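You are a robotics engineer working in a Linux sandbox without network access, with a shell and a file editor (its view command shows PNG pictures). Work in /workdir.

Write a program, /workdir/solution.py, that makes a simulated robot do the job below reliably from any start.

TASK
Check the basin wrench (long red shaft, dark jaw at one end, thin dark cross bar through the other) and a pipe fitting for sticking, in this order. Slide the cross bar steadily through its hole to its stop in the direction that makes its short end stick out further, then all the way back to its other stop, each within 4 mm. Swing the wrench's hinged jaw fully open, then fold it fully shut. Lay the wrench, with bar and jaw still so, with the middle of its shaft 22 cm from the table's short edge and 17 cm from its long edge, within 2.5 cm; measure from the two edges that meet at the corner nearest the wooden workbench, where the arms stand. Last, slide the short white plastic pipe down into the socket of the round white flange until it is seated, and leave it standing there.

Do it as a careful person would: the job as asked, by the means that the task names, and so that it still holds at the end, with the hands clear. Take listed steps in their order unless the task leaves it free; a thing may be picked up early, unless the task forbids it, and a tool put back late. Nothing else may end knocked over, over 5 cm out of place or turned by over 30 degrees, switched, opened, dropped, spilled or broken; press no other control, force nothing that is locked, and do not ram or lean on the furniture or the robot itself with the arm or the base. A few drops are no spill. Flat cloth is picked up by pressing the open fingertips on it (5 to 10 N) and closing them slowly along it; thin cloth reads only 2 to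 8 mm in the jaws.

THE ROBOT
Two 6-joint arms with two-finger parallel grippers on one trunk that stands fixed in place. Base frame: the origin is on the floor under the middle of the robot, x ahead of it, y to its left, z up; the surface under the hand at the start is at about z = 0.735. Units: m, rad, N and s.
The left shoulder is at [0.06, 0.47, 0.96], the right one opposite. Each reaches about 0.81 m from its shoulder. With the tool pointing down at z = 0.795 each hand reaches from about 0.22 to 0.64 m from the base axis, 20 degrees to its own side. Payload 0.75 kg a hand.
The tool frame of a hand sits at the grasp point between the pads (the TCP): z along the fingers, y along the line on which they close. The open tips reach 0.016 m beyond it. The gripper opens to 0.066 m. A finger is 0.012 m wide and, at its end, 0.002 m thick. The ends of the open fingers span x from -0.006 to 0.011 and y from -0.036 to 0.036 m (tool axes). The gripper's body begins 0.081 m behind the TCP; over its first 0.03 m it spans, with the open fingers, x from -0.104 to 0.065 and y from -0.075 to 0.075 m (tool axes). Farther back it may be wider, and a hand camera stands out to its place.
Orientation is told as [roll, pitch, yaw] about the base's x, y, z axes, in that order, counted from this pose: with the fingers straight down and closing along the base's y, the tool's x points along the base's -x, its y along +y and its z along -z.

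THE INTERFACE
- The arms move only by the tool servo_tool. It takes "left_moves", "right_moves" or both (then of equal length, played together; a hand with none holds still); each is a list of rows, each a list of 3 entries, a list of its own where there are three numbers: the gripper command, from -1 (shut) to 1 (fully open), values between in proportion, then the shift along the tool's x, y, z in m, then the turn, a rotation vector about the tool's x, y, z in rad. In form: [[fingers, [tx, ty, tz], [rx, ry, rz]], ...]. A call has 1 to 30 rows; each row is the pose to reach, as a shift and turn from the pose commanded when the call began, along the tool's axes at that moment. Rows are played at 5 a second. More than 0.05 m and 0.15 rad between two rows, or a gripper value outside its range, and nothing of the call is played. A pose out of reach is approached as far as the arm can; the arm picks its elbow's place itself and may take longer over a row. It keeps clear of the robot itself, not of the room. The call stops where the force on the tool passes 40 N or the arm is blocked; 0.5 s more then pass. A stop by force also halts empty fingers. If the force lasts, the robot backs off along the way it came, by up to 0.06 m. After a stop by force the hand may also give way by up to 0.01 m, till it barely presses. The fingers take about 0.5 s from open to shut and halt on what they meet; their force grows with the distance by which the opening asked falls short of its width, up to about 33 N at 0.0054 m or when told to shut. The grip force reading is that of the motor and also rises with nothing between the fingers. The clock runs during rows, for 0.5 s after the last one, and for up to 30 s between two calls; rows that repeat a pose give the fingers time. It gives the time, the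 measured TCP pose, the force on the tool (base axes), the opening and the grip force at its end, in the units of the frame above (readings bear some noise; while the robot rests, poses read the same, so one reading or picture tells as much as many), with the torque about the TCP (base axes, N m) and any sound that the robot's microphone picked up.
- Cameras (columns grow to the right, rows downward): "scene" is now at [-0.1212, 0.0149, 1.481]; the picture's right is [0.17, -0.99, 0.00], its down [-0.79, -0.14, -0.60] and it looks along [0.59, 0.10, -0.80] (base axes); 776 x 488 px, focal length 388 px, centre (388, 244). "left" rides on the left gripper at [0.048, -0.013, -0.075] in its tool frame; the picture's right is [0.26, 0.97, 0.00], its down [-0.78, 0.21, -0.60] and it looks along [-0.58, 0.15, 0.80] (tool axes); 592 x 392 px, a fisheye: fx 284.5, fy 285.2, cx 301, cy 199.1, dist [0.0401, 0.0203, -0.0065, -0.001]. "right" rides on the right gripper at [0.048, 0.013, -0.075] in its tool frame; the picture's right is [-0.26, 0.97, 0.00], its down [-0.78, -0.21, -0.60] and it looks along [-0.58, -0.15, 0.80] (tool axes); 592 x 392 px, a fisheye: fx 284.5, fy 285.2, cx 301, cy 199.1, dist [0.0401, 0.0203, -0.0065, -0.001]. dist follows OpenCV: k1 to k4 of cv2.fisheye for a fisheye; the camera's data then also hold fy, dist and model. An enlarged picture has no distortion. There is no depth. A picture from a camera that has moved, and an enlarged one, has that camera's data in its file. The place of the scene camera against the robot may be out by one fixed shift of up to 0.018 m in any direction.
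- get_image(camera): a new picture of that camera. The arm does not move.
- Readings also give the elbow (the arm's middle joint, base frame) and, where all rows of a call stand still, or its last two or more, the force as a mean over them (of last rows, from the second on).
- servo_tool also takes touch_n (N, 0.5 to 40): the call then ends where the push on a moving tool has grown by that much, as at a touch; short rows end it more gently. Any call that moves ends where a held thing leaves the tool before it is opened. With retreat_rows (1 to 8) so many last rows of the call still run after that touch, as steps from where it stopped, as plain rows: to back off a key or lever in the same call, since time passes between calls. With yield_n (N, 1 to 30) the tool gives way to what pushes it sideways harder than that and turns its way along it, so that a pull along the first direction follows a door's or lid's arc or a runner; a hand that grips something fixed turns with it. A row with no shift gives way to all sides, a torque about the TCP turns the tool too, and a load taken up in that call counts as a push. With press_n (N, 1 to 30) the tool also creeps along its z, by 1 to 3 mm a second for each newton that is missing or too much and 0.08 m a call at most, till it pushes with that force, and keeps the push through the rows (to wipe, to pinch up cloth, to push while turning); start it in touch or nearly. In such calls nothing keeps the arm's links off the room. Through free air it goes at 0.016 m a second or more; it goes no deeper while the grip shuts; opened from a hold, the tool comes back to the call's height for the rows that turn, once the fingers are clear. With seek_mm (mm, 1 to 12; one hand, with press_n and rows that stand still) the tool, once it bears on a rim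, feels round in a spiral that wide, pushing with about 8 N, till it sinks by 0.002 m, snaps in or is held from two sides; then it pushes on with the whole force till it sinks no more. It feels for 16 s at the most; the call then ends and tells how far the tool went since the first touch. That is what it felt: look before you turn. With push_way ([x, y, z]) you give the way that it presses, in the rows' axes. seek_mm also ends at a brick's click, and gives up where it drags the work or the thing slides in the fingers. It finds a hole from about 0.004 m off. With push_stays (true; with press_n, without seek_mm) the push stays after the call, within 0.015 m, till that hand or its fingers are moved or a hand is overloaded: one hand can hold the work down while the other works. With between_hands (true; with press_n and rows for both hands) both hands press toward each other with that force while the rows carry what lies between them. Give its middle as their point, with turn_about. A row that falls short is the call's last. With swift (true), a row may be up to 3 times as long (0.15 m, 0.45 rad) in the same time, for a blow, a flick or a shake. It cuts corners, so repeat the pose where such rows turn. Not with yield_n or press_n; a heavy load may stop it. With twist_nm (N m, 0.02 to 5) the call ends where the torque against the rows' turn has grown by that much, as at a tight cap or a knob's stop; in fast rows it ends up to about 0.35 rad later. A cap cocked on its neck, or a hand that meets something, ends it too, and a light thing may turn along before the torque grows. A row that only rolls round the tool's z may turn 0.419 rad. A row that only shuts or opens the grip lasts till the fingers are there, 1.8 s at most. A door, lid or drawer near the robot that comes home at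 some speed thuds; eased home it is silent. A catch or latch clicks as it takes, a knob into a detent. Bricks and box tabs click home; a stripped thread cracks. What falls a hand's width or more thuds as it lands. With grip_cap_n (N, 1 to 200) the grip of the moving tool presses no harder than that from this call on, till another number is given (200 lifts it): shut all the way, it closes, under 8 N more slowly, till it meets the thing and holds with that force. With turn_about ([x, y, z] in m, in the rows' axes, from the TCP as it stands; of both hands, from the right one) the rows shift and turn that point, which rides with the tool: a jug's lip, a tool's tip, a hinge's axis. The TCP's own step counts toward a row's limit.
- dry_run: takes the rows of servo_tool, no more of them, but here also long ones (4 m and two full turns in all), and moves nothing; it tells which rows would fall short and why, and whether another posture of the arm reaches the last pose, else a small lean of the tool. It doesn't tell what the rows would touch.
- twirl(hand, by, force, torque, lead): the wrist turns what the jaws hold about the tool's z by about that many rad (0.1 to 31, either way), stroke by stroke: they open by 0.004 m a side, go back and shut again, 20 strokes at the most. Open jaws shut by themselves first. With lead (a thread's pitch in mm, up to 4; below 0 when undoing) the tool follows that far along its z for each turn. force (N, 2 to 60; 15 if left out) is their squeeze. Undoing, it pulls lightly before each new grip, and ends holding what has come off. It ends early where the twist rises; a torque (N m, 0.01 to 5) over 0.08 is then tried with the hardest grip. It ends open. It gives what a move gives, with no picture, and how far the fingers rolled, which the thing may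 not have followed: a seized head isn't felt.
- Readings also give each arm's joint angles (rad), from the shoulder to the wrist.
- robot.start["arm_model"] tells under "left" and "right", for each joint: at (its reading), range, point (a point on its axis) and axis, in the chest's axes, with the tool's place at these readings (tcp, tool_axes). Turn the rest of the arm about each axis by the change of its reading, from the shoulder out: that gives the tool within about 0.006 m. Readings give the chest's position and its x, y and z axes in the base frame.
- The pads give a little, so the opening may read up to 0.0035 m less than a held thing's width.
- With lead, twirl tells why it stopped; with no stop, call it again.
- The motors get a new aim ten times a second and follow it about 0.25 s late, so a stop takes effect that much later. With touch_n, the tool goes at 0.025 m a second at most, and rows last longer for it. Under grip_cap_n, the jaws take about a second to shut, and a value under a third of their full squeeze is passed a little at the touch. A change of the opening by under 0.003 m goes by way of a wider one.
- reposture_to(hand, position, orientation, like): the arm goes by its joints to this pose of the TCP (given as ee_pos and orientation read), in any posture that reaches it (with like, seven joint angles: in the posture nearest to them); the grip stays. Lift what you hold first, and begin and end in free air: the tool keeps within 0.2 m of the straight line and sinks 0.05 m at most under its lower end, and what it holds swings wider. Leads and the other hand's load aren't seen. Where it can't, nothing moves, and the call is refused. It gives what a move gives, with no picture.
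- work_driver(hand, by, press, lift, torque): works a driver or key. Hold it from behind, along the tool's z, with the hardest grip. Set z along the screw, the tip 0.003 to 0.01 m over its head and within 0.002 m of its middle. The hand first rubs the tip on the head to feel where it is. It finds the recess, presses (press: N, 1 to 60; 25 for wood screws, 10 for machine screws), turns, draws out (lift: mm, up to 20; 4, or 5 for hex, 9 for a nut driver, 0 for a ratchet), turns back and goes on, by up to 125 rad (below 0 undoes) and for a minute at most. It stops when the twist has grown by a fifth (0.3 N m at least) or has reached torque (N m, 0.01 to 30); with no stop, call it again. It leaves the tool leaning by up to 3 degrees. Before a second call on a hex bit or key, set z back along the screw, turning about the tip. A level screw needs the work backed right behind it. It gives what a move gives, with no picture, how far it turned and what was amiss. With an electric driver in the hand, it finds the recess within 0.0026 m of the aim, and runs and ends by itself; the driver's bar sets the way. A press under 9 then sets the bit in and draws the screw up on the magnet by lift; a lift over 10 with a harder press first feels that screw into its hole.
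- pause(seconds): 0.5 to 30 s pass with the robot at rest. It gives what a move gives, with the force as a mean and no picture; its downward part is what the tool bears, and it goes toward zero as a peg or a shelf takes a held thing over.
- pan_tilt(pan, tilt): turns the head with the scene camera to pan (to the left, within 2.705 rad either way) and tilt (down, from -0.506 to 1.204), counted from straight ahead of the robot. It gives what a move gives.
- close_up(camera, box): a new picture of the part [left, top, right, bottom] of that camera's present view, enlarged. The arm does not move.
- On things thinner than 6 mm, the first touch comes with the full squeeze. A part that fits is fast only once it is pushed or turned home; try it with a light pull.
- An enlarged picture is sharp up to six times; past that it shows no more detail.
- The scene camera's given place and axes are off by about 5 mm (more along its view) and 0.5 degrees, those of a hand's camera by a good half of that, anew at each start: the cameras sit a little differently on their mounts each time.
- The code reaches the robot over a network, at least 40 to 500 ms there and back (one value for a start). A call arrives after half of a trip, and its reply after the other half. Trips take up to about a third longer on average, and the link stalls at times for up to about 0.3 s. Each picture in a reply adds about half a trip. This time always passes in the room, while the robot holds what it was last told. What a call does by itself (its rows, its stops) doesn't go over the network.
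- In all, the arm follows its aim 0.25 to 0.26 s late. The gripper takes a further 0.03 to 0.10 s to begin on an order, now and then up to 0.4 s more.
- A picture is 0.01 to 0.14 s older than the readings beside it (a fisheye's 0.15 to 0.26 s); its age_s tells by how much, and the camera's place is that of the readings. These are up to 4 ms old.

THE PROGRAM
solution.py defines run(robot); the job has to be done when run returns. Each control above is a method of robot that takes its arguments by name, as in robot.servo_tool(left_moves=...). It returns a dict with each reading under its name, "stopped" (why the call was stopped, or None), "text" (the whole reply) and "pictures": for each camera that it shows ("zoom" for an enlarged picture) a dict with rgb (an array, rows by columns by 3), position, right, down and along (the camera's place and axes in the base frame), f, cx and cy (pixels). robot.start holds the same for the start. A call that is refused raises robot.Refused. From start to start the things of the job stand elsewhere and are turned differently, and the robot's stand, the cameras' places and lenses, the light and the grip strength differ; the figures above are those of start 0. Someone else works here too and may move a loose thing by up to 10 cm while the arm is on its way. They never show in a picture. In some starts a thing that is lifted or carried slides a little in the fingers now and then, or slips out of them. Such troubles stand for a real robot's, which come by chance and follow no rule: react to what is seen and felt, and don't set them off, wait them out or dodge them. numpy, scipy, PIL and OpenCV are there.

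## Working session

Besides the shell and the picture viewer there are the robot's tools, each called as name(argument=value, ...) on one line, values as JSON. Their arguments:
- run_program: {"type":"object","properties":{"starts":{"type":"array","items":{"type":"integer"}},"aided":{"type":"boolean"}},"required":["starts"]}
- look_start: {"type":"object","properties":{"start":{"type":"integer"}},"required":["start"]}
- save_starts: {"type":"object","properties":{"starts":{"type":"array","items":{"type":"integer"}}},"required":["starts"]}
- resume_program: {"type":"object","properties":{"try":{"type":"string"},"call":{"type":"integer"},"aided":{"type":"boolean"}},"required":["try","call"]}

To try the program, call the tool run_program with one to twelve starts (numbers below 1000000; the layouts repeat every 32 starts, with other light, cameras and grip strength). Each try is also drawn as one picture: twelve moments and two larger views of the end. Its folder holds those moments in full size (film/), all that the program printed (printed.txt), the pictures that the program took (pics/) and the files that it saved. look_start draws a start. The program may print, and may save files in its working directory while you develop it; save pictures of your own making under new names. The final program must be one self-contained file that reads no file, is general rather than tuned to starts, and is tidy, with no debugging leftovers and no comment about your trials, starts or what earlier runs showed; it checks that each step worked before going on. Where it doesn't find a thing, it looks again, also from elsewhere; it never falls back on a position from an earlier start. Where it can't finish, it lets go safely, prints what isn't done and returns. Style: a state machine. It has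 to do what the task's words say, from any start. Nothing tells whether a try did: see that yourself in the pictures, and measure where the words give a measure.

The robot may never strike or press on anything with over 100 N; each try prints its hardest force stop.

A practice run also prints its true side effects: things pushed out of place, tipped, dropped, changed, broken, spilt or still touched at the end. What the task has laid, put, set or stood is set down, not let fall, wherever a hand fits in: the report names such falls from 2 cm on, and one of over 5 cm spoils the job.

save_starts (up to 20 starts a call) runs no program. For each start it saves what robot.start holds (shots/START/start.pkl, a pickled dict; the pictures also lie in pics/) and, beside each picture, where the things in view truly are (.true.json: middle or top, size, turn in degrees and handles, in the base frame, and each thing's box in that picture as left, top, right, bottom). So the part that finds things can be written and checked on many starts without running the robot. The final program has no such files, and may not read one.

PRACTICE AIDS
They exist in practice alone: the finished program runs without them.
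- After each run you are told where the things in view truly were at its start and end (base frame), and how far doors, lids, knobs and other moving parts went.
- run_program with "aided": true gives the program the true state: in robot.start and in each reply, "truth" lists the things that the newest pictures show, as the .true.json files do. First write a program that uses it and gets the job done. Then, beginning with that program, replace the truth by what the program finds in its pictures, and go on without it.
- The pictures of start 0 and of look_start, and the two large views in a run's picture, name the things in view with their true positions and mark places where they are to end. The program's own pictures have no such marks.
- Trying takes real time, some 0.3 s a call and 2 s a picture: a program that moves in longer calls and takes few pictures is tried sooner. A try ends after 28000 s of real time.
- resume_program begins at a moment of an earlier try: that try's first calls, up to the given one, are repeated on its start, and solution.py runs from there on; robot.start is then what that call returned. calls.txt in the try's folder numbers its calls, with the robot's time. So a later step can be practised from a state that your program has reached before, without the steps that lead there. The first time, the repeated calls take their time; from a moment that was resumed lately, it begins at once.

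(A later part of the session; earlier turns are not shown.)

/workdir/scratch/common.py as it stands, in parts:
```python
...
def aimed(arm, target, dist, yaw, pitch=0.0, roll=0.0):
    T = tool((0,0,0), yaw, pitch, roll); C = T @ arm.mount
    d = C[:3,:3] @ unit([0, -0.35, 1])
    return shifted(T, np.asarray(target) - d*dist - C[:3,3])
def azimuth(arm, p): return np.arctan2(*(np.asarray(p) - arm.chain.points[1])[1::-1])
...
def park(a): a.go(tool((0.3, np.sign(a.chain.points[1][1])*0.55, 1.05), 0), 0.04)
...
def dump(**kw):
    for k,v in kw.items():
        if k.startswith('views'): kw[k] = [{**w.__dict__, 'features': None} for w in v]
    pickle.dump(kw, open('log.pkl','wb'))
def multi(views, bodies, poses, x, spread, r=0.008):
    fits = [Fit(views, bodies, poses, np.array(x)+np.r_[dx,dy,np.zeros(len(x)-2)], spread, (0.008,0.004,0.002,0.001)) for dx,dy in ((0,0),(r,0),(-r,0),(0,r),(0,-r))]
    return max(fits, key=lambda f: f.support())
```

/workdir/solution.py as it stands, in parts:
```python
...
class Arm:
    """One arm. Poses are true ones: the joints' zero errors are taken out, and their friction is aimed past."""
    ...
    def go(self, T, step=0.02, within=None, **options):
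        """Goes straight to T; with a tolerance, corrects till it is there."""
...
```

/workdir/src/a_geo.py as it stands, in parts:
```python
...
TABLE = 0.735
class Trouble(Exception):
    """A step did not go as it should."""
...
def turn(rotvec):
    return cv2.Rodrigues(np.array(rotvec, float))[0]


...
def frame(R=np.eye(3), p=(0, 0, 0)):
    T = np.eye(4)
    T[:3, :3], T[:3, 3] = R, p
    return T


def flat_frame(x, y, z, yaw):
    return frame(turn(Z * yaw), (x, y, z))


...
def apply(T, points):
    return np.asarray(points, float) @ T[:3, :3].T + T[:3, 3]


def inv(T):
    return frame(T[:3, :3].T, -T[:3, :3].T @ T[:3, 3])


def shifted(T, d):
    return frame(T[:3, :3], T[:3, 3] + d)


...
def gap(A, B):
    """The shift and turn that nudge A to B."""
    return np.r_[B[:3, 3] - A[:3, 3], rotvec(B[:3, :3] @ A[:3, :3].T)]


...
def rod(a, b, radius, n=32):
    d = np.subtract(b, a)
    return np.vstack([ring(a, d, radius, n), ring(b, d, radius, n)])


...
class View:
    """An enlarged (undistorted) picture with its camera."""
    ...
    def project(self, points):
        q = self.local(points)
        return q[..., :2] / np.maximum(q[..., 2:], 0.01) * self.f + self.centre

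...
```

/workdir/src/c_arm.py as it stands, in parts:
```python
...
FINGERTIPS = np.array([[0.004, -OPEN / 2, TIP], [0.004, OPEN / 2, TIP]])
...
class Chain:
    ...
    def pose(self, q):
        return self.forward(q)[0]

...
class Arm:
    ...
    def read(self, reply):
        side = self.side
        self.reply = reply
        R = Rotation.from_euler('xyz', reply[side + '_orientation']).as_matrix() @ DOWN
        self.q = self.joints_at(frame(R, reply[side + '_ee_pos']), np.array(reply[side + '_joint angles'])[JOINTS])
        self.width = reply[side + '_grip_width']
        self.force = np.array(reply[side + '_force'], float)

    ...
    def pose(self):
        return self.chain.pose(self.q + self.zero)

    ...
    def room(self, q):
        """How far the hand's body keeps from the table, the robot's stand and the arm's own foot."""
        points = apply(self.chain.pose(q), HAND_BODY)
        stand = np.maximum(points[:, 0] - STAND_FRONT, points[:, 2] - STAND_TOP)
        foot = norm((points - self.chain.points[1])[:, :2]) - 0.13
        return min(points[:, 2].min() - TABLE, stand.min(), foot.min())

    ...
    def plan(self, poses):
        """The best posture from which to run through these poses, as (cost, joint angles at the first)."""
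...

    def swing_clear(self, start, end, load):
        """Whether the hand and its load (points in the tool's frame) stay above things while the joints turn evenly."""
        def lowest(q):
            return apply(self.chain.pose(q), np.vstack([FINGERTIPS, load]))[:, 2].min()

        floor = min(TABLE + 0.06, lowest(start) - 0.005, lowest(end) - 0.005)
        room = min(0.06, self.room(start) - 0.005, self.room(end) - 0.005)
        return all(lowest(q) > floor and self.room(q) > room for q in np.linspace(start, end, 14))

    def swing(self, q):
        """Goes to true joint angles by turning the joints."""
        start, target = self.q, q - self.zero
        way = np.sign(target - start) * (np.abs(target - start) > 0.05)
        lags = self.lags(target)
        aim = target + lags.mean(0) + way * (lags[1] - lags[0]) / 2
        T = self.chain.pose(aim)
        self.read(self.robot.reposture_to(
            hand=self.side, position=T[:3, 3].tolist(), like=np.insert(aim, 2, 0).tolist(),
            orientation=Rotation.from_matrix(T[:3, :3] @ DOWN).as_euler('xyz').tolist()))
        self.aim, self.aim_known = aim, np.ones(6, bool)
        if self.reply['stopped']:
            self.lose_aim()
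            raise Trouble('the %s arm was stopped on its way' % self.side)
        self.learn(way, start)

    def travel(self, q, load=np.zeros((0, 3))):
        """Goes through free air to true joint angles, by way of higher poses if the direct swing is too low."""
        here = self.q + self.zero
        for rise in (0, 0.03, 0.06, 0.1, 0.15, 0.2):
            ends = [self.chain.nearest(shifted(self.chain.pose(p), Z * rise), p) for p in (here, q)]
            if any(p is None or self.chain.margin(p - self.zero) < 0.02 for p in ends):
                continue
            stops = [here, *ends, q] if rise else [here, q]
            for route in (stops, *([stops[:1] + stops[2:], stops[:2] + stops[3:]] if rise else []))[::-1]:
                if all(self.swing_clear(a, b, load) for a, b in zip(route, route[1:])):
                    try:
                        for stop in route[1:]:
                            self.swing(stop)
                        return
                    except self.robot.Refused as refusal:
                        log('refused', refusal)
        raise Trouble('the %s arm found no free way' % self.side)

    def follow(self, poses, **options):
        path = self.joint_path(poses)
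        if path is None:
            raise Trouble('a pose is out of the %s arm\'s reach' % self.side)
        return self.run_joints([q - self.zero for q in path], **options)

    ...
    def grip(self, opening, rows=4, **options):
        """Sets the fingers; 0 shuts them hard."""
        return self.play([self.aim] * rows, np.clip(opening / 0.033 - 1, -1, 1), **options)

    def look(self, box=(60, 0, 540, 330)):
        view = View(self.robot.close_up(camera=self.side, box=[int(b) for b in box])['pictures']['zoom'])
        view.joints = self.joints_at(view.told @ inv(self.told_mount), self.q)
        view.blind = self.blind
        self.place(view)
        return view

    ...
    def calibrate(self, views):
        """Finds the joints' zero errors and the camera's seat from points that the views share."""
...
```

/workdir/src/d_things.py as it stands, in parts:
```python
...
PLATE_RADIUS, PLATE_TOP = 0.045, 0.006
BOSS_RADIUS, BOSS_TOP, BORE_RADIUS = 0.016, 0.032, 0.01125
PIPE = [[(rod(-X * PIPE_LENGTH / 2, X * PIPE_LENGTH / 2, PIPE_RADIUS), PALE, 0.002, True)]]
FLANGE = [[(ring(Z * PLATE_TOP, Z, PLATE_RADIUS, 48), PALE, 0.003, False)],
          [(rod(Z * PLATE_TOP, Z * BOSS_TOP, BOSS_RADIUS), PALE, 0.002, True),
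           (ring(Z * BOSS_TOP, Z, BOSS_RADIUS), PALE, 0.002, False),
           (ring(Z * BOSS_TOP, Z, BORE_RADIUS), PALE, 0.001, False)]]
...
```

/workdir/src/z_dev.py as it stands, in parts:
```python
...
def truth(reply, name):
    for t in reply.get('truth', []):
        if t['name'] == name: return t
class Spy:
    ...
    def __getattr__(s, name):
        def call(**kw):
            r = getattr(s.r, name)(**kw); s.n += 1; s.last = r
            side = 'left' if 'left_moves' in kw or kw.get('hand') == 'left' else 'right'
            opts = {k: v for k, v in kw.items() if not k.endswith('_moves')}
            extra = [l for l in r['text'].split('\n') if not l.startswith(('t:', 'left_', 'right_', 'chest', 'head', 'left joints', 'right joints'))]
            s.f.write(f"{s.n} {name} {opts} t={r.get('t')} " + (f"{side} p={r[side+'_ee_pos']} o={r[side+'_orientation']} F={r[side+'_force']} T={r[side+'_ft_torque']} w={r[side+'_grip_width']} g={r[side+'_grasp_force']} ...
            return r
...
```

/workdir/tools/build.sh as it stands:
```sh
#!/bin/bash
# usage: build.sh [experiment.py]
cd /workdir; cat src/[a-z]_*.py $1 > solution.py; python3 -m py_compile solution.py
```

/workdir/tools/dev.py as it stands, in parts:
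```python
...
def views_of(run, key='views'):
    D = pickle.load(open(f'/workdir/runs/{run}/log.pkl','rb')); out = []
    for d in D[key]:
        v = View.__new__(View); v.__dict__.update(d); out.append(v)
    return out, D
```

View /workdir/scratch/a.png

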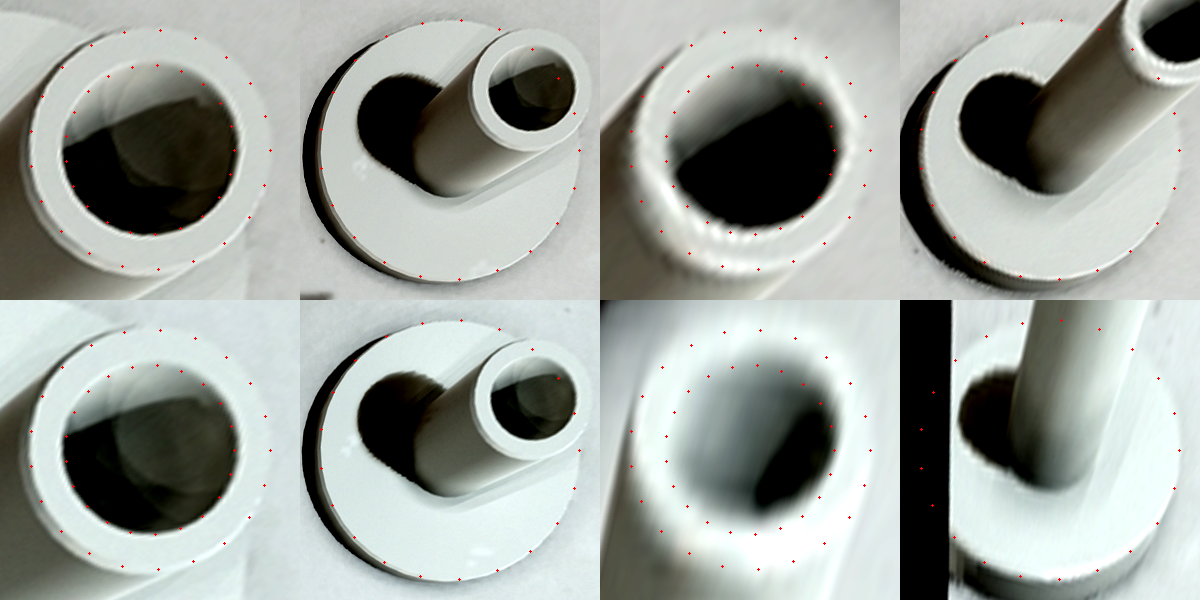

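```bash
cd /workdir; sed -i 's/BOSS_RADIUS, BOSS_TOP, BORE_RADIUS = 0.016, 0.032, 0.01125/BOSS_RADIUS, BOSS_TOP, BORE_RADIUS = 0.0164, 0.032, 0.0116/' src/d_things.py
cat >> scratch/common.py <<'E'
def visit(arm, target, dist, options, load=np.zeros((0,3))):
    az = azimuth(arm, target)
    c, q = min(((c+0.3*k/len(options), q) for k,(y,p,r) in enumerate(options) for c,q in [arm.plan([aimed(arm, target, dist, az+y, p, r)])]), key=lambda b:b[0])
    if not np.isfinite(c): return False
    arm.travel(q, load); return True
def calib2(arm, target):
    views = []
    for yaw, pitch, roll, dist in ((0,0,0,.24),(0.9,-0.3,0,.24),(1.2,-0.2,-0.35,.26),(0.3,-0.5,0.3,.22),(-0.3,0.0,-0.3,.28),(-1.0,-0.2,0.3,.24),(-0.8,-0.4,0,.22),(0,-0.6,0,.26)):
        if visit(arm, target, dist, [(yaw,pitch+d,roll) for d in (0,-0.15,0.15,-0.3)]): views.append(arm.look())
    arm.calibrate(views); return views
def pstate(robot):
    p, f = truth(robot.last,'white pipe stub'), truth(robot.last,'socket flange')
    return f"P {p and (p['centre'], p['yaw'], p['tilt'], p['foot_top_z'])} F {f and (f['centre'], f['tilt'])}"
def psay(robot, arm, tag): print(tag, arm.pose[:3,3].round(4), 'F', arm.force, 'w', arm.width, (arm.reply['stopped'] or '')[:70], pstate(robot))
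E
cat > scratch/e8.py <<'E'
def upright(p, az): return frame(np.array([-Z, turn(Z*az)@Y, turn(Z*az)@X]).T, p)
def run(robot):
    robot = Spy(robot)
    L, R = Arm(robot,'left'), Arm(robot,'right')
    p, f = truth(robot.start,'white pipe stub'), truth(robot.start,'socket flange')
    arm, other = (R,L) if f['centre'][1] < 0.2 else (L,R)
    park(other); V = calib2(arm, (np.array(p['centre'])+f['centre'])/2)
    fl = multi(V, FLANGE, flange_poses, [*f['centre'][:2],0.735], [.01,.01,.004]).x
    x = multi(V, PIPE, pipe_poses, [*p['centre'],np.radians(p['yaw'])], [.01,.01,.004,.05]).x; print(fl, x)
    al, Lg = 0.35, 0.06
    zt, xt = -Z*np.cos(al)+X*np.sin(al), X*np.cos(al)+Z*np.sin(al)
    H = frame(np.array([xt, np.cross(zt,xt), zt]).T, X*(0.055-Lg) - 0.0085*zt - 0.003*xt)   # tool in the pipe's frame
    opts = []
    for e in (0, np.pi):
        T = flat_frame(*x[:3], x[3]+e) @ H; opts.append((*arm.plan([shifted(T, Z*0.05), T]), T))
    c, q, T = min(opts, key=lambda o:o[0]); print('grasp', [o[0] for o in opts], np.degrees(q).round())
    arm.grip(0.045); arm.travel(q); arm.go(shifted(T, Z*0.03), 0.01, 0.0015); V.append(arm.look()); psay(robot, arm, 'above')
    arm.go(T, 0.006, 0.001); psay(robot, arm, 'down'); P = T @ inv(H); arm.grip(0); G = inv(arm.pose) @ P; psay(robot, arm, 'grip')
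    arm.go(shifted(T, Z*0.04), 0.01); V.append(arm.look((100,0,500,200))); psay(robot, arm, 'lifted')
    load = apply(G, rod(-X*0.055, X*0.055, 0.011, 4)); opts = []
    for az in np.arange(-np.pi, np.pi, 0.15):
        Ti = upright(fl + Z*(0.006+0.055), az) @ inv(G); opts.append((*arm.plan([shifted(Ti, Z*0.06), shifted(Ti, Z*0.03), Ti]), Ti, az))
    c, q, Ti, az = min(opts, key=lambda o:o[0]); print('insert', c, np.degrees(q).round(), np.degrees(az), np.degrees(azimuth(arm, fl)))
    arm.travel(q, load); psay(robot, arm, 'over'); V.append(arm.look((100,0,500,200)))
    arm.go(shifted(Ti, Z*0.032), 0.006, 0.0006); V.append(arm.look((100,0,500,200))); psay(robot, arm, 'near'); print('CALL', robot.n, (gap(arm.pose, shifted(Ti, Z*0.032))*1000).round(1))
    dump(views=V, G=G, fl=fl, zero=arm.zero, mount=arm.mount)
    robot.close_up(camera='scene', box=View(robot.start['pictures']['scene']).project(fl+Z*0.04).round().astype(int)[[0,1,0,1]].__add__([-60,-40,60,40]).tolist())
    for h in (0.026, 0.021, 0.012, 0.0, -0.003):
        ok = arm.go(shifted(Ti, Z*h), 0.002, free=False); psay(robot, arm, f'in {h}')
        if not ok: break
    arm.look((100,0,500,200))
    arm.grip(0.045); arm.go(shifted(arm.pose, -arm.pose[:3,2]*0.05), 0.01); arm.look(); psay(robot, arm, 'end')
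E
tools/build.sh "scratch/common.py scratch/e8.py"
```

```text
(no output)
```

run_program(starts=[14,25], aided=true)

```text
start 14: the program ran to its end; ended at 60 s after 46 calls; force stops 0; side effects: none; picture: runs/014_start14/film.png
truly, at the start (base frame, m): wrench cross bar middle [0.267, 0.042, 0.744], slid to 0.008 (shut 0.0, open 0.03); wrench jaw middle [0.486, 0.209, 0.746], turned to 0.2 degrees (shut 0.0, open 60.0); basin wrench middle [0.378, 0.114, 0.745], turned 46.0 degrees; white pipe stub middle [0.325, -0.073, 0.746], turned 134.0 degrees; socket flange middle [0.449, 0.015, 0.751], turned 45.0 degrees; bagged supply tube middle [0.379, 0.251, 0.745], turned 43.0 degrees; brad box middle [0.604, 0.318, 0.746], turned 108.0 degrees; solder spool middle [0.681, 0.29, 0.756], turned 5.0 degrees; large roller wheel middle [0.537, 0.104, 0.747], turned to 0.7 degrees (shut 0.0, open 360.0); torpedo level middle [0.683, 0.199, 0.747], turned 136.0 degrees; rubber eraser block middle [0.552, -0.177, 0.747], turned 35.0 degrees
truly, at the end (base frame, m): wrench cross bar middle [0.267, 0.042, 0.744], slid to 0.008 (shut 0.0, open 0.03); wrench jaw middle [0.486, 0.209, 0.746], turned to 0.2 degrees (shut 0.0, open 60.0); basin wrench middle [0.378, 0.114, 0.745], turned 46.0 degrees; white pipe stub middle [0.393, -0.115, 0.745], turned 163.0 degrees; socket flange middle [0.449, 0.015, 0.751], turned 45.0 degrees; large roller wheel middle [0.537, 0.104, 0.747], turned to 0.7 degrees (shut 0.0, open 360.0); rubber eraser block middle [0.552, -0.177, 0.747], turned 35.0 degrees; midget wrench pouch middle [0.622, 0.021, 0.738], turned 44.0 degrees; carpenter pencil middle [0.604, -0.139, 0.741], turned 27.0 degrees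; rubber stopper middle [0.574, -0.202, 0.746], turned 45.0 degrees; steel coupler middle [0.604, -0.176, 0.744], turned 45.0 degrees; spline roller middle [0.625, 0.1, 0.747], turned -3.0 degrees; large socket middle [0.637, -0.143, 0.748], turned 45.0 degrees; amber screwdriver middle [0.638, -0.074, 0.751], turned -134.0 degrees; bagged supply tube middle [0.379, 0.251, 0.745], turned 43.0 degrees; half-inch wrench middle [0.689, -0.041, 0.741], turned 45.0 degrees
truly, parts that move: wrench cross bar slides from 0 (shut) to 30 (open) mm: 8 at the start, 8 to 8 on the way, 8 at the end; wrench jaw turns from 0 (shut) to 60 (open) degrees: 0.2 at the start, 0.2 to 0.2 on the way, 0.2 at the end; large roller wheel turns from 0 (shut) to 360 (open) degrees: 0.7 at the start, 0.7 to 0.7 on the way, 0.7 at the end
calibrated right 706 True [ 0.   -0.11 -1.47  3.52  2.79  2.59] [ 3.4  0.3 -2.3] [0.57 0.15 0.09] 0.6
[0.43797229 0.02076322 0.74162512] [ 0.31697402 -0.0686484   0.75473684  2.33995332]
grasp [np.float64(0.04061408716896863), inf] [48. 35. 91. 24. 56. 80.]
above [ 0.3239 -0.0758  0.7912] F [-10.5 -11.9   2.2] w 0.0452  P ([0.385, -0.108, 0.745], 138.0, 54, [0.73, 0.761]) F ([0.449, 0.015, 0.751], 0)
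down [ 0.3246 -0.0761  0.7614] F [-0.1  0.6  5.3] w 0.0452  P ([0.388, -0.112, 0.746], 146.0, 27, [0.731, 0.76]) F ([0.449, 0.015, 0.751], 0)
grip [ 0.3251 -0.0761  0.7611] F [1.2 3.3 4.2] w 0.0  P ([0.393, -0.113, 0.745], 161.0, 20, [0.732, 0.759]) F ([0.449, 0.015, 0.751], 0)
lifted [ 0.325  -0.078   0.7996] F [ 0.2 -1.4 -9.6] w 0.0  P ([0.393, -0.115, 0.745], 163.0, 21, [0.732, 0.759]) F ([0.449, 0.015, 0.751], 0)
insert 0.038688753928583466 [ 60.  38.  98.  48. -33. -33.] -145.62253229215062 52.415593471020074
over [0.4326 0.0181 0.8855] F [-4.1 -7.9  6.5] w 0.0  P ([0.393, -0.115, 0.745], 163.0, 21, [0.732, 0.759]) F ([0.449, 0.015, 0.751], 0)
near [0.431  0.0183 0.8459] F [ 1.6 -1.5 -7.8] w 0.0  P ([0.393, -0.115, 0.745], 163.0, 21, [0.732, 0.759]) F ([0.449, 0.015, 0.751], 0)
CALL 36 [ 1.3 -0.7 -0.3 -0.3  2.2  0. ]
in 0.026 [0.4327 0.017  0.8407] F [ -7.8 -10.4   6.9] w 0.0  P ([0.393, -0.115, 0.745], 163.0, 21, [0.732, 0.759]) F ([0.449, 0.015, 0.751], 0)
in 0.021 [0.4331 0.0161 0.8338] F [ -6.6 -10.8   8.1] w 0.0  P ([0.393, -0.115, 0.745], 163.0, 21, [0.732, 0.759]) F ([0.449, 0.015, 0.751], 0)
in 0.012 [0.4321 0.0173 0.8246] F [ -5.5 -10.2   8.2] w 0.0  P ([0.393, -0.115, 0.745], 163.0, 21, [0.732, 0.759]) F ([0.449, 0.015, 0.751], 0)
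in 0.0 [0.4319 0.0173 0.8131] F [ -5.9 -11.7   8.3] w 0.0  P ([0.393, -0.115, 0.745], 163.0, 21, [0.732, 0.759]) F ([0.449, 0.015, 0.751], 0)
in -0.003 [0.4326 0.0171 0.8105] F [-5.1 -8.3  7.5] w 0.0  P ([0.393, -0.115, 0.745], 163.0, 21, [0.732, 0.759]) F ([0.449, 0.015, 0.751], 0)
end [ 0.394  -0.0093  0.8267] F [  7.5  11.9 -12.5] w 0.0446  P ([0.393, -0.115, 0.745], 163.0, 21, [0.732, 0.759]) F ([0.449, 0.015, 0.751], 0)

start 25: the program crashed; ended at 64 s after 49 calls; force stops 0; side effects: pvc stub is still touched; picture: runs/014_start25/film.png
truly, at the start (base frame, m): wrench cross bar middle [0.267, 0.055, 0.744], slid to 0.008 (shut 0.0, open 0.03); wrench jaw middle [0.486, 0.222, 0.746], turned to 0.2 degrees (shut 0.0, open 60.0); basin wrench middle [0.377, 0.127, 0.745], turned 46.0 degrees; white pipe stub middle [0.403, -0.055, 0.746], turned 77.0 degrees; socket flange middle [0.511, 0.026, 0.751], turned -45.0 degrees; bagged supply tube middle [0.379, 0.251, 0.745], turned 43.0 degrees; large roller wheel middle [0.537, 0.104, 0.747], turned to 0.7 degrees (shut 0.0, open 360.0); rubber eraser block middle [0.552, -0.177, 0.747], turned 35.0 degrees; brad box middle [0.604, 0.317, 0.746], turned 108.0 degrees; square key middle [0.58, -0.175, 0.742], turned -56.0 degrees; carpenter pencil middle [0.604, -0.139, 0.741], turned 27.0 degrees; rubber stopper middle [0.574, -0.202, 0.746], turned 45.0 degrees; midget wrench pouch middle [0.622, 0.021, 0.738], turned 44.0 degrees; steel coupler middle [0.604, -0.177, 0.744], turned 45.0 degrees; rubber washer middle [0.623, -0.156, 0.74], turned 45.0 degrees; large socket middle [0.636, -0.143, 0.748], turned 45.0 degrees
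truly, at the end (base frame, m): wrench cross bar middle [0.267, 0.055, 0.744], slid to 0.008 (shut 0.0, open 0.03); wrench jaw middle [0.486, 0.222, 0.746], turned to 0.2 degrees (shut 0.0, open 60.0); basin wrench middle [0.377, 0.127, 0.745], turned 46.0 degrees; folding table top [0.778, -0.141, 0.735], turned -45.0 degrees; white pipe stub middle [0.404, -0.057, 0.974], turned 77.0 degrees; socket flange middle [0.511, 0.026, 0.751], turned -45.0 degrees; rubber eraser block middle [0.552, -0.177, 0.747], turned 35.0 degrees; square key middle [0.58, -0.175, 0.742], turned -56.0 degrees; large roller wheel middle [0.537, 0.104, 0.747], turned to 0.7 degrees (shut 0.0, open 360.0); dark nut middle [0.588, -0.166, 0.741], turned 45.0 degrees; rubber stopper middle [0.574, -0.202, 0.746], turned 45.0 degrees; carpenter pencil middle [0.604, -0.139, 0.741], turned 27.0 degrees; brass slug middle [0.6, -0.157, 0.741], turned 45.0 degrees; steel coupler middle [0.604, -0.177, 0.744], turned 45.0 degrees; rubber washer middle [0.623, -0.156, 0.74], turned 45.0 degrees; midget wrench pouch middle [0.622, 0.021, 0.738], turned 44.0 degrees
truly, parts that move: wrench cross bar slides from 0 (shut) to 30 (open) mm: 8 at the start, 8 to 8 on the way, 8 at the end; wrench jaw turns from 0 (shut) to 60 (open) degrees: 0.2 at the start, 0.2 to 0.2 on the way, 0.2 at the end; large roller wheel turns from 0 (shut) to 360 (open) degrees: 0.7 at the start, 0.7 to 0.7 on the way, 0.7 at the end
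calibrated right 724 True [-0.   -0.02 -0.09  0.58  0.35 -0.31] [  6.5   0.6 -10.3] [-0.15 -0.27  0.02] 0.13
[0.5102694  0.02872851 0.73306225] [ 0.40192429 -0.05367221  0.74409441  1.34830466]
grasp [np.float64(0.06851895061893343), inf] [ 46.  37.  89.  17.  38. 137.]
above [ 0.3991 -0.0643  0.7815] F [2.2 1.2 5. ] w 0.0451  P ([0.403, -0.055, 0.746], 77.0, 0, [0.735, 0.756]) F ([0.511, 0.026, 0.751], 0)
down [ 0.3999 -0.0641  0.7512] F [ -9.1 -10.9   8.5] w 0.0451  P ([0.403, -0.055, 0.746], 77.0, 0, [0.735, 0.756]) F ([0.511, 0.026, 0.751], 0)
grip [ 0.3987 -0.0624  0.7514] F [-7.3 -8.2  6.8] w 0.0196  P ([0.402, -0.054, 0.746], 77.0, 1, [0.735, 0.757]) F ([0.511, 0.026, 0.751], 0)
lifted [ 0.3996 -0.0654  0.7894] F [-0.8  0.9 -9.3] w 0.0196  P ([0.404, -0.057, 0.784], 77.0, 1, [0.773, 0.795]) F ([0.511, 0.026, 0.751], 0)
insert 0.16755401104297998 [ 40.  47.  81. -62. -31.  48.] -111.24506458430125 47.92889532472865
refused it found no way there; nothing moved
refused it found no way there; nothing moved
refused it found no way there; nothing moved
refused it found no way there; nothing moved
refused it found no way there; nothing moved
refused it found no way there; nothing moved
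refused it found no way there; nothing moved
refused it found no way there; nothing moved
refused it found no way there; nothing moved
refused it found no way there; nothing moved
refused it found no way there; nothing moved
refused it found no way there; nothing moved
refused it found no way there; nothing moved
refused it found no way there; nothing moved
refused it found no way there; nothing moved
Traceback (most recent call last):
  File "solution.py", line 781, in run
    arm.travel(q, load); psay(robot, arm, 'over'); V.append(arm.look((100,0,500,200)))
    ~~~~~~~~~~^^^^^^^^^
  File "solution.py", line 523, in travel
    raise Trouble('the %s arm found no free way' % self.side)
<run_path>.Trouble: the right arm found no free way
```

```bash
cd /workdir; sed -n '2,16p' runs/014_start14/trace.txt | cut -c1-40,100-330 | grep -v close_up| cut -c1-20,60-260; cat > scratch/t3.py <<'E'
import sys; sys.path.insert(0,'tools')
from dev import *
V,D=views_of('014_start14')
for v in V: print(np.degrees(v.joints).round(0))
class R: start=pickle.load(open(f"shots/14/start.pkl",'rb'))
arm=Arm(R,'right')
W=[v for v in V[:8]]
flip=[v.joints[4]<0 for v in W]
arm.calibrate([v for v,f in zip(W,flip) if not f]); 
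E
python3 scratch/t3.py
```

```text
2 reposture_to {'han9394579774609589, 0.6466223435935766, 0.0, 1.090998788064753, 8.629355560982437e-05, 1.380665674544074, 0.006005709055352586], 'orientation': [0.000241598773025542, -0.02396156703358887, 0.933024296801
4 reposture_to {'han0.7288030017676068, 0.4680272495080595, 0.0, 1.449749790951211, 0.30939284898110675, 1.0604487961033267, -1.2366493703838646], 'orientation': [-0.04084214592621105, -0.3230021950117401, 1.8418143025676
6 reposture_to {'han.8312893344534569, 0.2082343277254458, 0.0, 1.8537472312120238, 0.141406959876676, 0.6477817671682861, -1.376731019602666], 'orientation': [-0.3979533016718607, -0.20370862848858007, 2.154844436461756]
8 reposture_to {'han0.603647716505981, 0.4942265191405778, 0.0, 1.6769252683520368, 0.7317000541400084, 0.8758591044060291, -1.157147640802817], 'orientation': [0.30201141308641277, -0.5106423958065964, 1.2260919055894774
10 reposture_to {'ha: [1.2178626076525532, 0.6366693901409493, 0.0, 1.096986179949314, -0.34027815399632955, 1.451320757730732, 0.6586462642331362], 'orientation': [-0.2994510756191413, -0.16356316662979542, 0.63201296570
12 reposture_to {'ha0.9787308519793764, 0.2935435621397478, 0.0, 1.746248059983798, -0.018579663173435762, 0.6955391610525017, 1.0380579804086505], 'orientation': [0.34682645463335016, -0.21703122935928731, -0.08623547233
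14 reposture_to {'ha [1.1685861352886522, 0.5055769290159147, 0.0, 1.5375368695878953, -0.4413083097849911, 0.9192071362881508, 1.2714899474552395], 'orientation': [0.009837923285234584, -0.4131146084826012, 0.13348546847
16 reposture_to {'ha0.9468564827665483, 0.1487417905447434, 0.0, 1.9908412900312624, -0.009861903689678894, 0.5068040468274654, 0.031192713043122947], 'orientation': [0.007827313065955688, -0.49584841273334335, 0.92067446
[54. 38. 62. -0. 80.  0.]
[ 42.  30.  82.  17.  61. -70.]
[ 47.  15. 106.   8.  38. -79.]
[ 35.  29.  97.  42.  50. -67.]
[ 70.  37.  64. -19.  83.  38.]
[ 56.  19. 100.  -1.  40.  59.]
[ 67.  29.  89. -25.  52.  73.]
[ 54.  11. 114.  -0.  29.   1.]
[48. 37. 92. 22. 51. 76.]
[48. 36. 92. 21. 52. 77.]
[ 60.  37. 100.  45. -36. -36.]
[ 60.  42.  99.  41. -39. -31.]
calibrated right 706 True [ 0.   -0.11 -1.47  3.52  2.79  2.59] [ 3.4  0.3 -2.3] [0.57 0.15 0.09] 0.6
```

```bash
cd /workdir; python3 - <<'E'
s=open('src/c_arm.py').read()
a=s.index("    def swing_clear(self"); b=s.index("    def swing(self, q):")
s=s[:a]+s[b:]
a=s.index("    def travel(self"); b=s.index("    def follow(self")
s=s[:a]+'''    def route(self, start, end, load):
        """Stops between two postures, such that the hand and its load (points in the tool's frame) keep above things."""
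        def heights(q):
            T = self.chain.pose(q)
            return np.array([apply(T, np.vstack([FINGERTIPS, load]))[:, 2].min() - TABLE, self.room(q)])

        def clear(a, b):
            way = np.linspace(a, b, 12)
            tcp = [self.chain.pose(q)[2, 3] for q in way]
            return min(tcp) > min(tcp[0], tcp[-1]) - 0.035 and all((heights(q) > floor - 0.006).all() for q in way)

        floor = np.minimum([0.06, 0.05], np.minimum(heights(start), heights(end)))
        way = np.linspace(start, end, 17)
        for q in way[1:-1]:
            while (heights(q) < floor).any() and q[1] > -0.8:
                q[1] -= 0.01
        stops = [0]
        while stops[-1] < len(way) - 1:
            here = stops[-1]
            stops.append(next((k for k in range(len(way) - 1, here + 1, -1) if clear(way[here], way[k])), here + 1))
        return way[stops[1:]]

    def travel(self, q, load=np.zeros((0, 3))):
        """Goes through free air to true joint angles, and comes to rest there."""
        try:
            for stop in self.route(self.q + self.zero, q, load):
                self.swing(stop)
        except self.robot.Refused:
            raise Trouble('the %s arm found no free way' % self.side)
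        self.read(self.robot.pause(seconds=0.6))

'''+s[b:]
open('src/c_arm.py','w').write(s)
s=open('src/z_dev.py').read()
s=s.replace("opts = {k: v for k, v in kw.items() if not k.endswith('_moves')}","opts = {k: (np.degrees(v).round().astype(int).tolist() if k == 'like' else v) for k, v in kw.items() if not k.endswith('_moves') and k not in ('position', 'orientation')}")
open('src/z_dev.py','w').write(s)
E
tools/build.sh "scratch/common.py scratch/e8.py"
```

```text
(no output)
```

run_program(starts=[25,6], aided=true)

```text
start 25: the program crashed; ended at 63 s after 37 calls; force stops 0; side effects: pvc stub is still touched; picture: runs/015_start25/film.png
truly, at the start (base frame, m): wrench cross bar middle [0.267, 0.055, 0.744], slid to 0.008 (shut 0.0, open 0.03); wrench jaw middle [0.486, 0.222, 0.746], turned to 0.2 degrees (shut 0.0, open 60.0); basin wrench middle [0.377, 0.127, 0.745], turned 46.0 degrees; white pipe stub middle [0.403, -0.055, 0.746], turned 77.0 degrees; socket flange middle [0.511, 0.026, 0.751], turned -45.0 degrees; bagged supply tube middle [0.379, 0.251, 0.745], turned 43.0 degrees; large roller wheel middle [0.537, 0.104, 0.747], turned to 0.7 degrees (shut 0.0, open 360.0); rubber eraser block middle [0.552, -0.177, 0.747], turned 35.0 degrees; brad box middle [0.604, 0.317, 0.746], turned 108.0 degrees; square key middle [0.58, -0.175, 0.742], turned -56.0 degrees; carpenter pencil middle [0.604, -0.139, 0.741], turned 27.0 degrees; rubber stopper middle [0.574, -0.202, 0.746], turned 45.0 degrees; midget wrench pouch middle [0.622, 0.021, 0.738], turned 44.0 degrees; steel coupler middle [0.604, -0.177, 0.744], turned 45.0 degrees; rubber washer middle [0.623, -0.156, 0.74], turned 45.0 degrees; large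 socket middle [0.636, -0.143, 0.748], turned 45.0 degrees
truly, at the end (base frame, m): wrench cross bar middle [0.267, 0.055, 0.744], slid to 0.008 (shut 0.0, open 0.03); wrench jaw middle [0.486, 0.222, 0.746], turned to 0.2 degrees (shut 0.0, open 60.0); basin wrench middle [0.377, 0.127, 0.745], turned 46.0 degrees; white pipe stub middle [0.403, -0.056, 0.784], turned 78.0 degrees; socket flange middle [0.511, 0.026, 0.751], turned -45.0 degrees; carpenter pencil middle [0.604, -0.139, 0.741], turned 27.0 degrees; large roller wheel middle [0.537, 0.104, 0.747], turned to 0.7 degrees (shut 0.0, open 360.0); rubber stopper middle [0.574, -0.202, 0.746], turned 45.0 degrees; steel coupler middle [0.604, -0.177, 0.744], turned 45.0 degrees; midget wrench pouch middle [0.622, 0.021, 0.738], turned 44.0 degrees; large socket middle [0.636, -0.143, 0.748], turned 45.0 degrees; spline roller middle [0.625, 0.099, 0.747], turned -3.0 degrees; thin wrench middle [0.695, -0.052, 0.745], turned 41.0 degrees; medium wrench middle [0.708, -0.058, 0.742], turned 45.0 degrees; bagged supply tube middle [0.379, 0.251, 0.745], turned 43.0 degrees; tote tray middle [0.732, -0.108, 0.763], turned 48.0 degrees
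truly, parts that move: wrench cross bar slides from 0 (shut) to 30 (open) mm: 8 at the start, 8 to 8 on the way, 8 at the end; wrench jaw turns from 0 (shut) to 60 (open) degrees: 0.2 at the start, 0.2 to 0.2 on the way, 0.2 at the end; large roller wheel turns from 0 (shut) to 360 (open) degrees: 0.7 at the start, 0.7 to 0.7 on the way, 0.7 at the end
calibrated right 843 True [-0.   -0.01 -0.16  0.61  0.37 -0.2 ] [  6.6   0.7 -10.3] [-0.14 -0.28  0.02] 0.13
[0.51055488 0.02897894 0.73315296] [ 0.40196064 -0.05330753  0.74401014  1.3461428 ]
grasp [np.float64(0.06875922663788808), inf] [ 46.  37.  89.  17.  38. 137.]
above [ 0.3992 -0.0636  0.7809] F [2.3 1.8 6.8] w 0.045  P ([0.403, -0.055, 0.746], 77.0, 0, [0.735, 0.756]) F ([0.511, 0.026, 0.751], 0)
down [ 0.4003 -0.0633  0.7514] F [0.5 0.3 4.8] w 0.0447  P ([0.403, -0.055, 0.746], 77.0, 0, [0.735, 0.756]) F ([0.511, 0.026, 0.751], 0)
grip [ 0.3995 -0.064   0.7516] F [7.  6.2 8.4] w 0.0194  P ([0.403, -0.055, 0.746], 77.0, 0, [0.735, 0.756]) F ([0.511, 0.026, 0.751], 0)
lifted [ 0.3988 -0.0646  0.7893] F [ -0.6  -0.3 -10.4] w 0.0194  P ([0.403, -0.056, 0.784], 78.0, 0, [0.773, 0.795]) F ([0.511, 0.026, 0.751], 0)
insert 0.14167562489633725 [ 40.  47.  81. -62. -31.  47.] -111.24506458430125 47.92513564783648
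Traceback (most recent call last):
  File "solution.py", line 524, in travel
    self.swing(stop)
    ~~~~~~~~~~^^^^^^
  File "solution.py", line 489, in swing
    self.read(self.robot.reposture_to(
              ~~~~~~~~~~~~~~~~~~~~~~~^
  File "solution.py", line 694, in call
    r = getattr(s.r, name)(**kw); s.n += 1; s.last = r
Refused: it found no way there; nothing moved

During handling of the above exception, another exception occurred:

Traceback (most recent call last):
  File "solution.py", line 785, in run
    arm.travel(q, load); psay(robot, arm, 'over'); V.append(arm.look((100,0,500,200)))
    ~~~~~~~~~~^^^^^^^^^
  File "solution.py", line 526, in travel
    raise Trouble('the %s arm found no free way' % self.side)
<run_path>.Trouble: the right arm found no free way

start 6: the program crashed; ended at 54 s after 36 calls; force stops 0; side effects: pvc stub is still touched; picture: runs/015_start6/film.png
truly, at the start (base frame, m): wrench cross bar middle [0.255, 0.068, 0.744], slid to 0.008 (shut 0.0, open 0.03); wrench jaw middle [0.473, 0.234, 0.746], turned to 0.2 degrees (shut 0.0, open 60.0); basin wrench middle [0.365, 0.139, 0.745], turned 46.0 degrees; white pipe stub middle [0.414, -0.104, 0.746], turned 50.0 degrees; socket flange middle [0.47, 0.03, 0.751], turned -49.0 degrees; bagged supply tube middle [0.379, 0.251, 0.745], turned 43.0 degrees; brad box middle [0.604, 0.318, 0.746], turned 108.0 degrees; large roller wheel middle [0.537, 0.104, 0.747], turned to 0.7 degrees (shut 0.0, open 360.0); rubber eraser block middle [0.552, -0.177, 0.747], turned 35.0 degrees; solder spool middle [0.681, 0.29, 0.756], turned 5.0 degrees; square key middle [0.58, -0.175, 0.742], turned -56.0 degrees; midget wrench pouch middle [0.622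, 0.021, 0.738], turned 44.0 degrees; carpenter pencil middle [0.604, -0.139, 0.741], turned 27.0 degrees; rubber stopper middle [0.574, -0.202, 0.746], turned 45.0 degrees; torpedo level middle [0.683, 0.199, 0.747], turned 136.0 degrees; spline roller middle [0.625, 0.1, 0.747], turned -3.0 degrees
truly, at the end (base frame, m): wrench cross bar middle [0.255, 0.068, 0.744], slid to 0.008 (shut 0.0, open 0.03); wrench jaw middle [0.473, 0.234, 0.746], turned to 0.2 degrees (shut 0.0, open 60.0); basin wrench middle [0.365, 0.139, 0.745], turned 46.0 degrees; white pipe stub middle [0.413, -0.107, 0.784], turned 51.0 degrees; socket flange middle [0.47, 0.03, 0.751], turned -49.0 degrees; rubber eraser block middle [0.552, -0.177, 0.747], turned 35.0 degrees; square key middle [0.58, -0.175, 0.742], turned -56.0 degrees; rubber stopper middle [0.574, -0.202, 0.746], turned 45.0 degrees; carpenter pencil middle [0.604, -0.139, 0.741], turned 27.0 degrees; steel coupler middle [0.604, -0.176, 0.744], turned 45.0 degrees; rubber washer middle [0.623, -0.155, 0.74], turned 45.0 degrees; large socket middle [0.637, -0.143, 0.748], turned 45.0 degrees; large roller wheel middle [0.537, 0.104, 0.747], turned to 0.7 degrees (shut 0.0, open 360.0); midget wrench pouch middle [0.622, 0.021, 0.738], turned 44.0 degrees; half-inch wrench middle [0.689, -0.041, 0.741], turned 45.0 degrees; thin wrench middle [0.695, -0.052, 0.745], turned 41.0 degrees
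truly, parts that move: wrench cross bar slides from 0 (shut) to 30 (open) mm: 8 at the start, 8 to 8 on the way, 8 at the end; wrench jaw turns from 0 (shut) to 60 (open) degrees: 0.2 at the start, 0.2 to 0.2 on the way, 0.2 at the end; large roller wheel turns from 0 (shut) to 360 (open) degrees: 0.7 at the start, 0.7 to 0.7 on the way, 0.7 at the end
calibrated right 786 True [-0.   -0.03 -0.1  -0.4  -1.98  2.04] [-1.4 -0.4  3.7] [-0.   -0.01  0.02] 0.09
[0.47951797 0.02816655 0.73288061] [ 0.42338592 -0.10646452  0.74439198  0.87551617]
grasp [np.float64(0.6542981847057954), inf] [ 44.  31.  99.   4.  29. 171.]
above [ 0.4168 -0.1147  0.7803] F [-10.4 -10.5   4.3] w 0.0452  P ([0.414, -0.104, 0.746], 50.0, 0, [0.735, 0.756]) F ([0.47, 0.03, 0.751], 0)
down [ 0.4174 -0.1145  0.7514] F [-11.9 -10.4   6.7] w 0.0452  P ([0.414, -0.104, 0.746], 50.0, 0, [0.735, 0.756]) F ([0.47, 0.03, 0.751], 0)
grip [ 0.42   -0.1134  0.7517] F [-2.4 -2.6  4.7] w 0.0198  P ([0.417, -0.105, 0.746], 50.0, 2, [0.735, 0.757]) F ([0.47, 0.03, 0.751], 0)
lifted [ 0.4159 -0.1147  0.7897] F [12.1 10.1 -9.9] w 0.0198  P ([0.413, -0.107, 0.784], 51.0, 2, [0.772, 0.796]) F ([0.47, 0.03, 0.751], 0)
insert 0.16693992898134247 [ 56.  43.  90.  46. -29. -34.] -145.62253229215062 49.91082273907096
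Traceback (most recent call last):
  File "solution.py", line 524, in travel
    self.swing(stop)
    ~~~~~~~~~~^^^^^^
  File "solution.py", line 489, in swing
    self.read(self.robot.reposture_to(
              ~~~~~~~~~~~~~~~~~~~~~~~^
  File "solution.py", line 694, in call
    r = getattr(s.r, name)(**kw); s.n += 1; s.last = r
Refused: it found no way there; nothing moved

During handling of the above exception, another exception occurred:

Traceback (most recent call last):
  File "solution.py", line 785, in run
    arm.travel(q, load); psay(robot, arm, 'over'); V.append(arm.look((100,0,500,200)))
    ~~~~~~~~~~^^^^^^^^^
  File "solution.py", line 526, in travel
    raise Trouble('the %s arm found no free way' % self.side)
<run_path>.Trouble: the right arm found no free way
```

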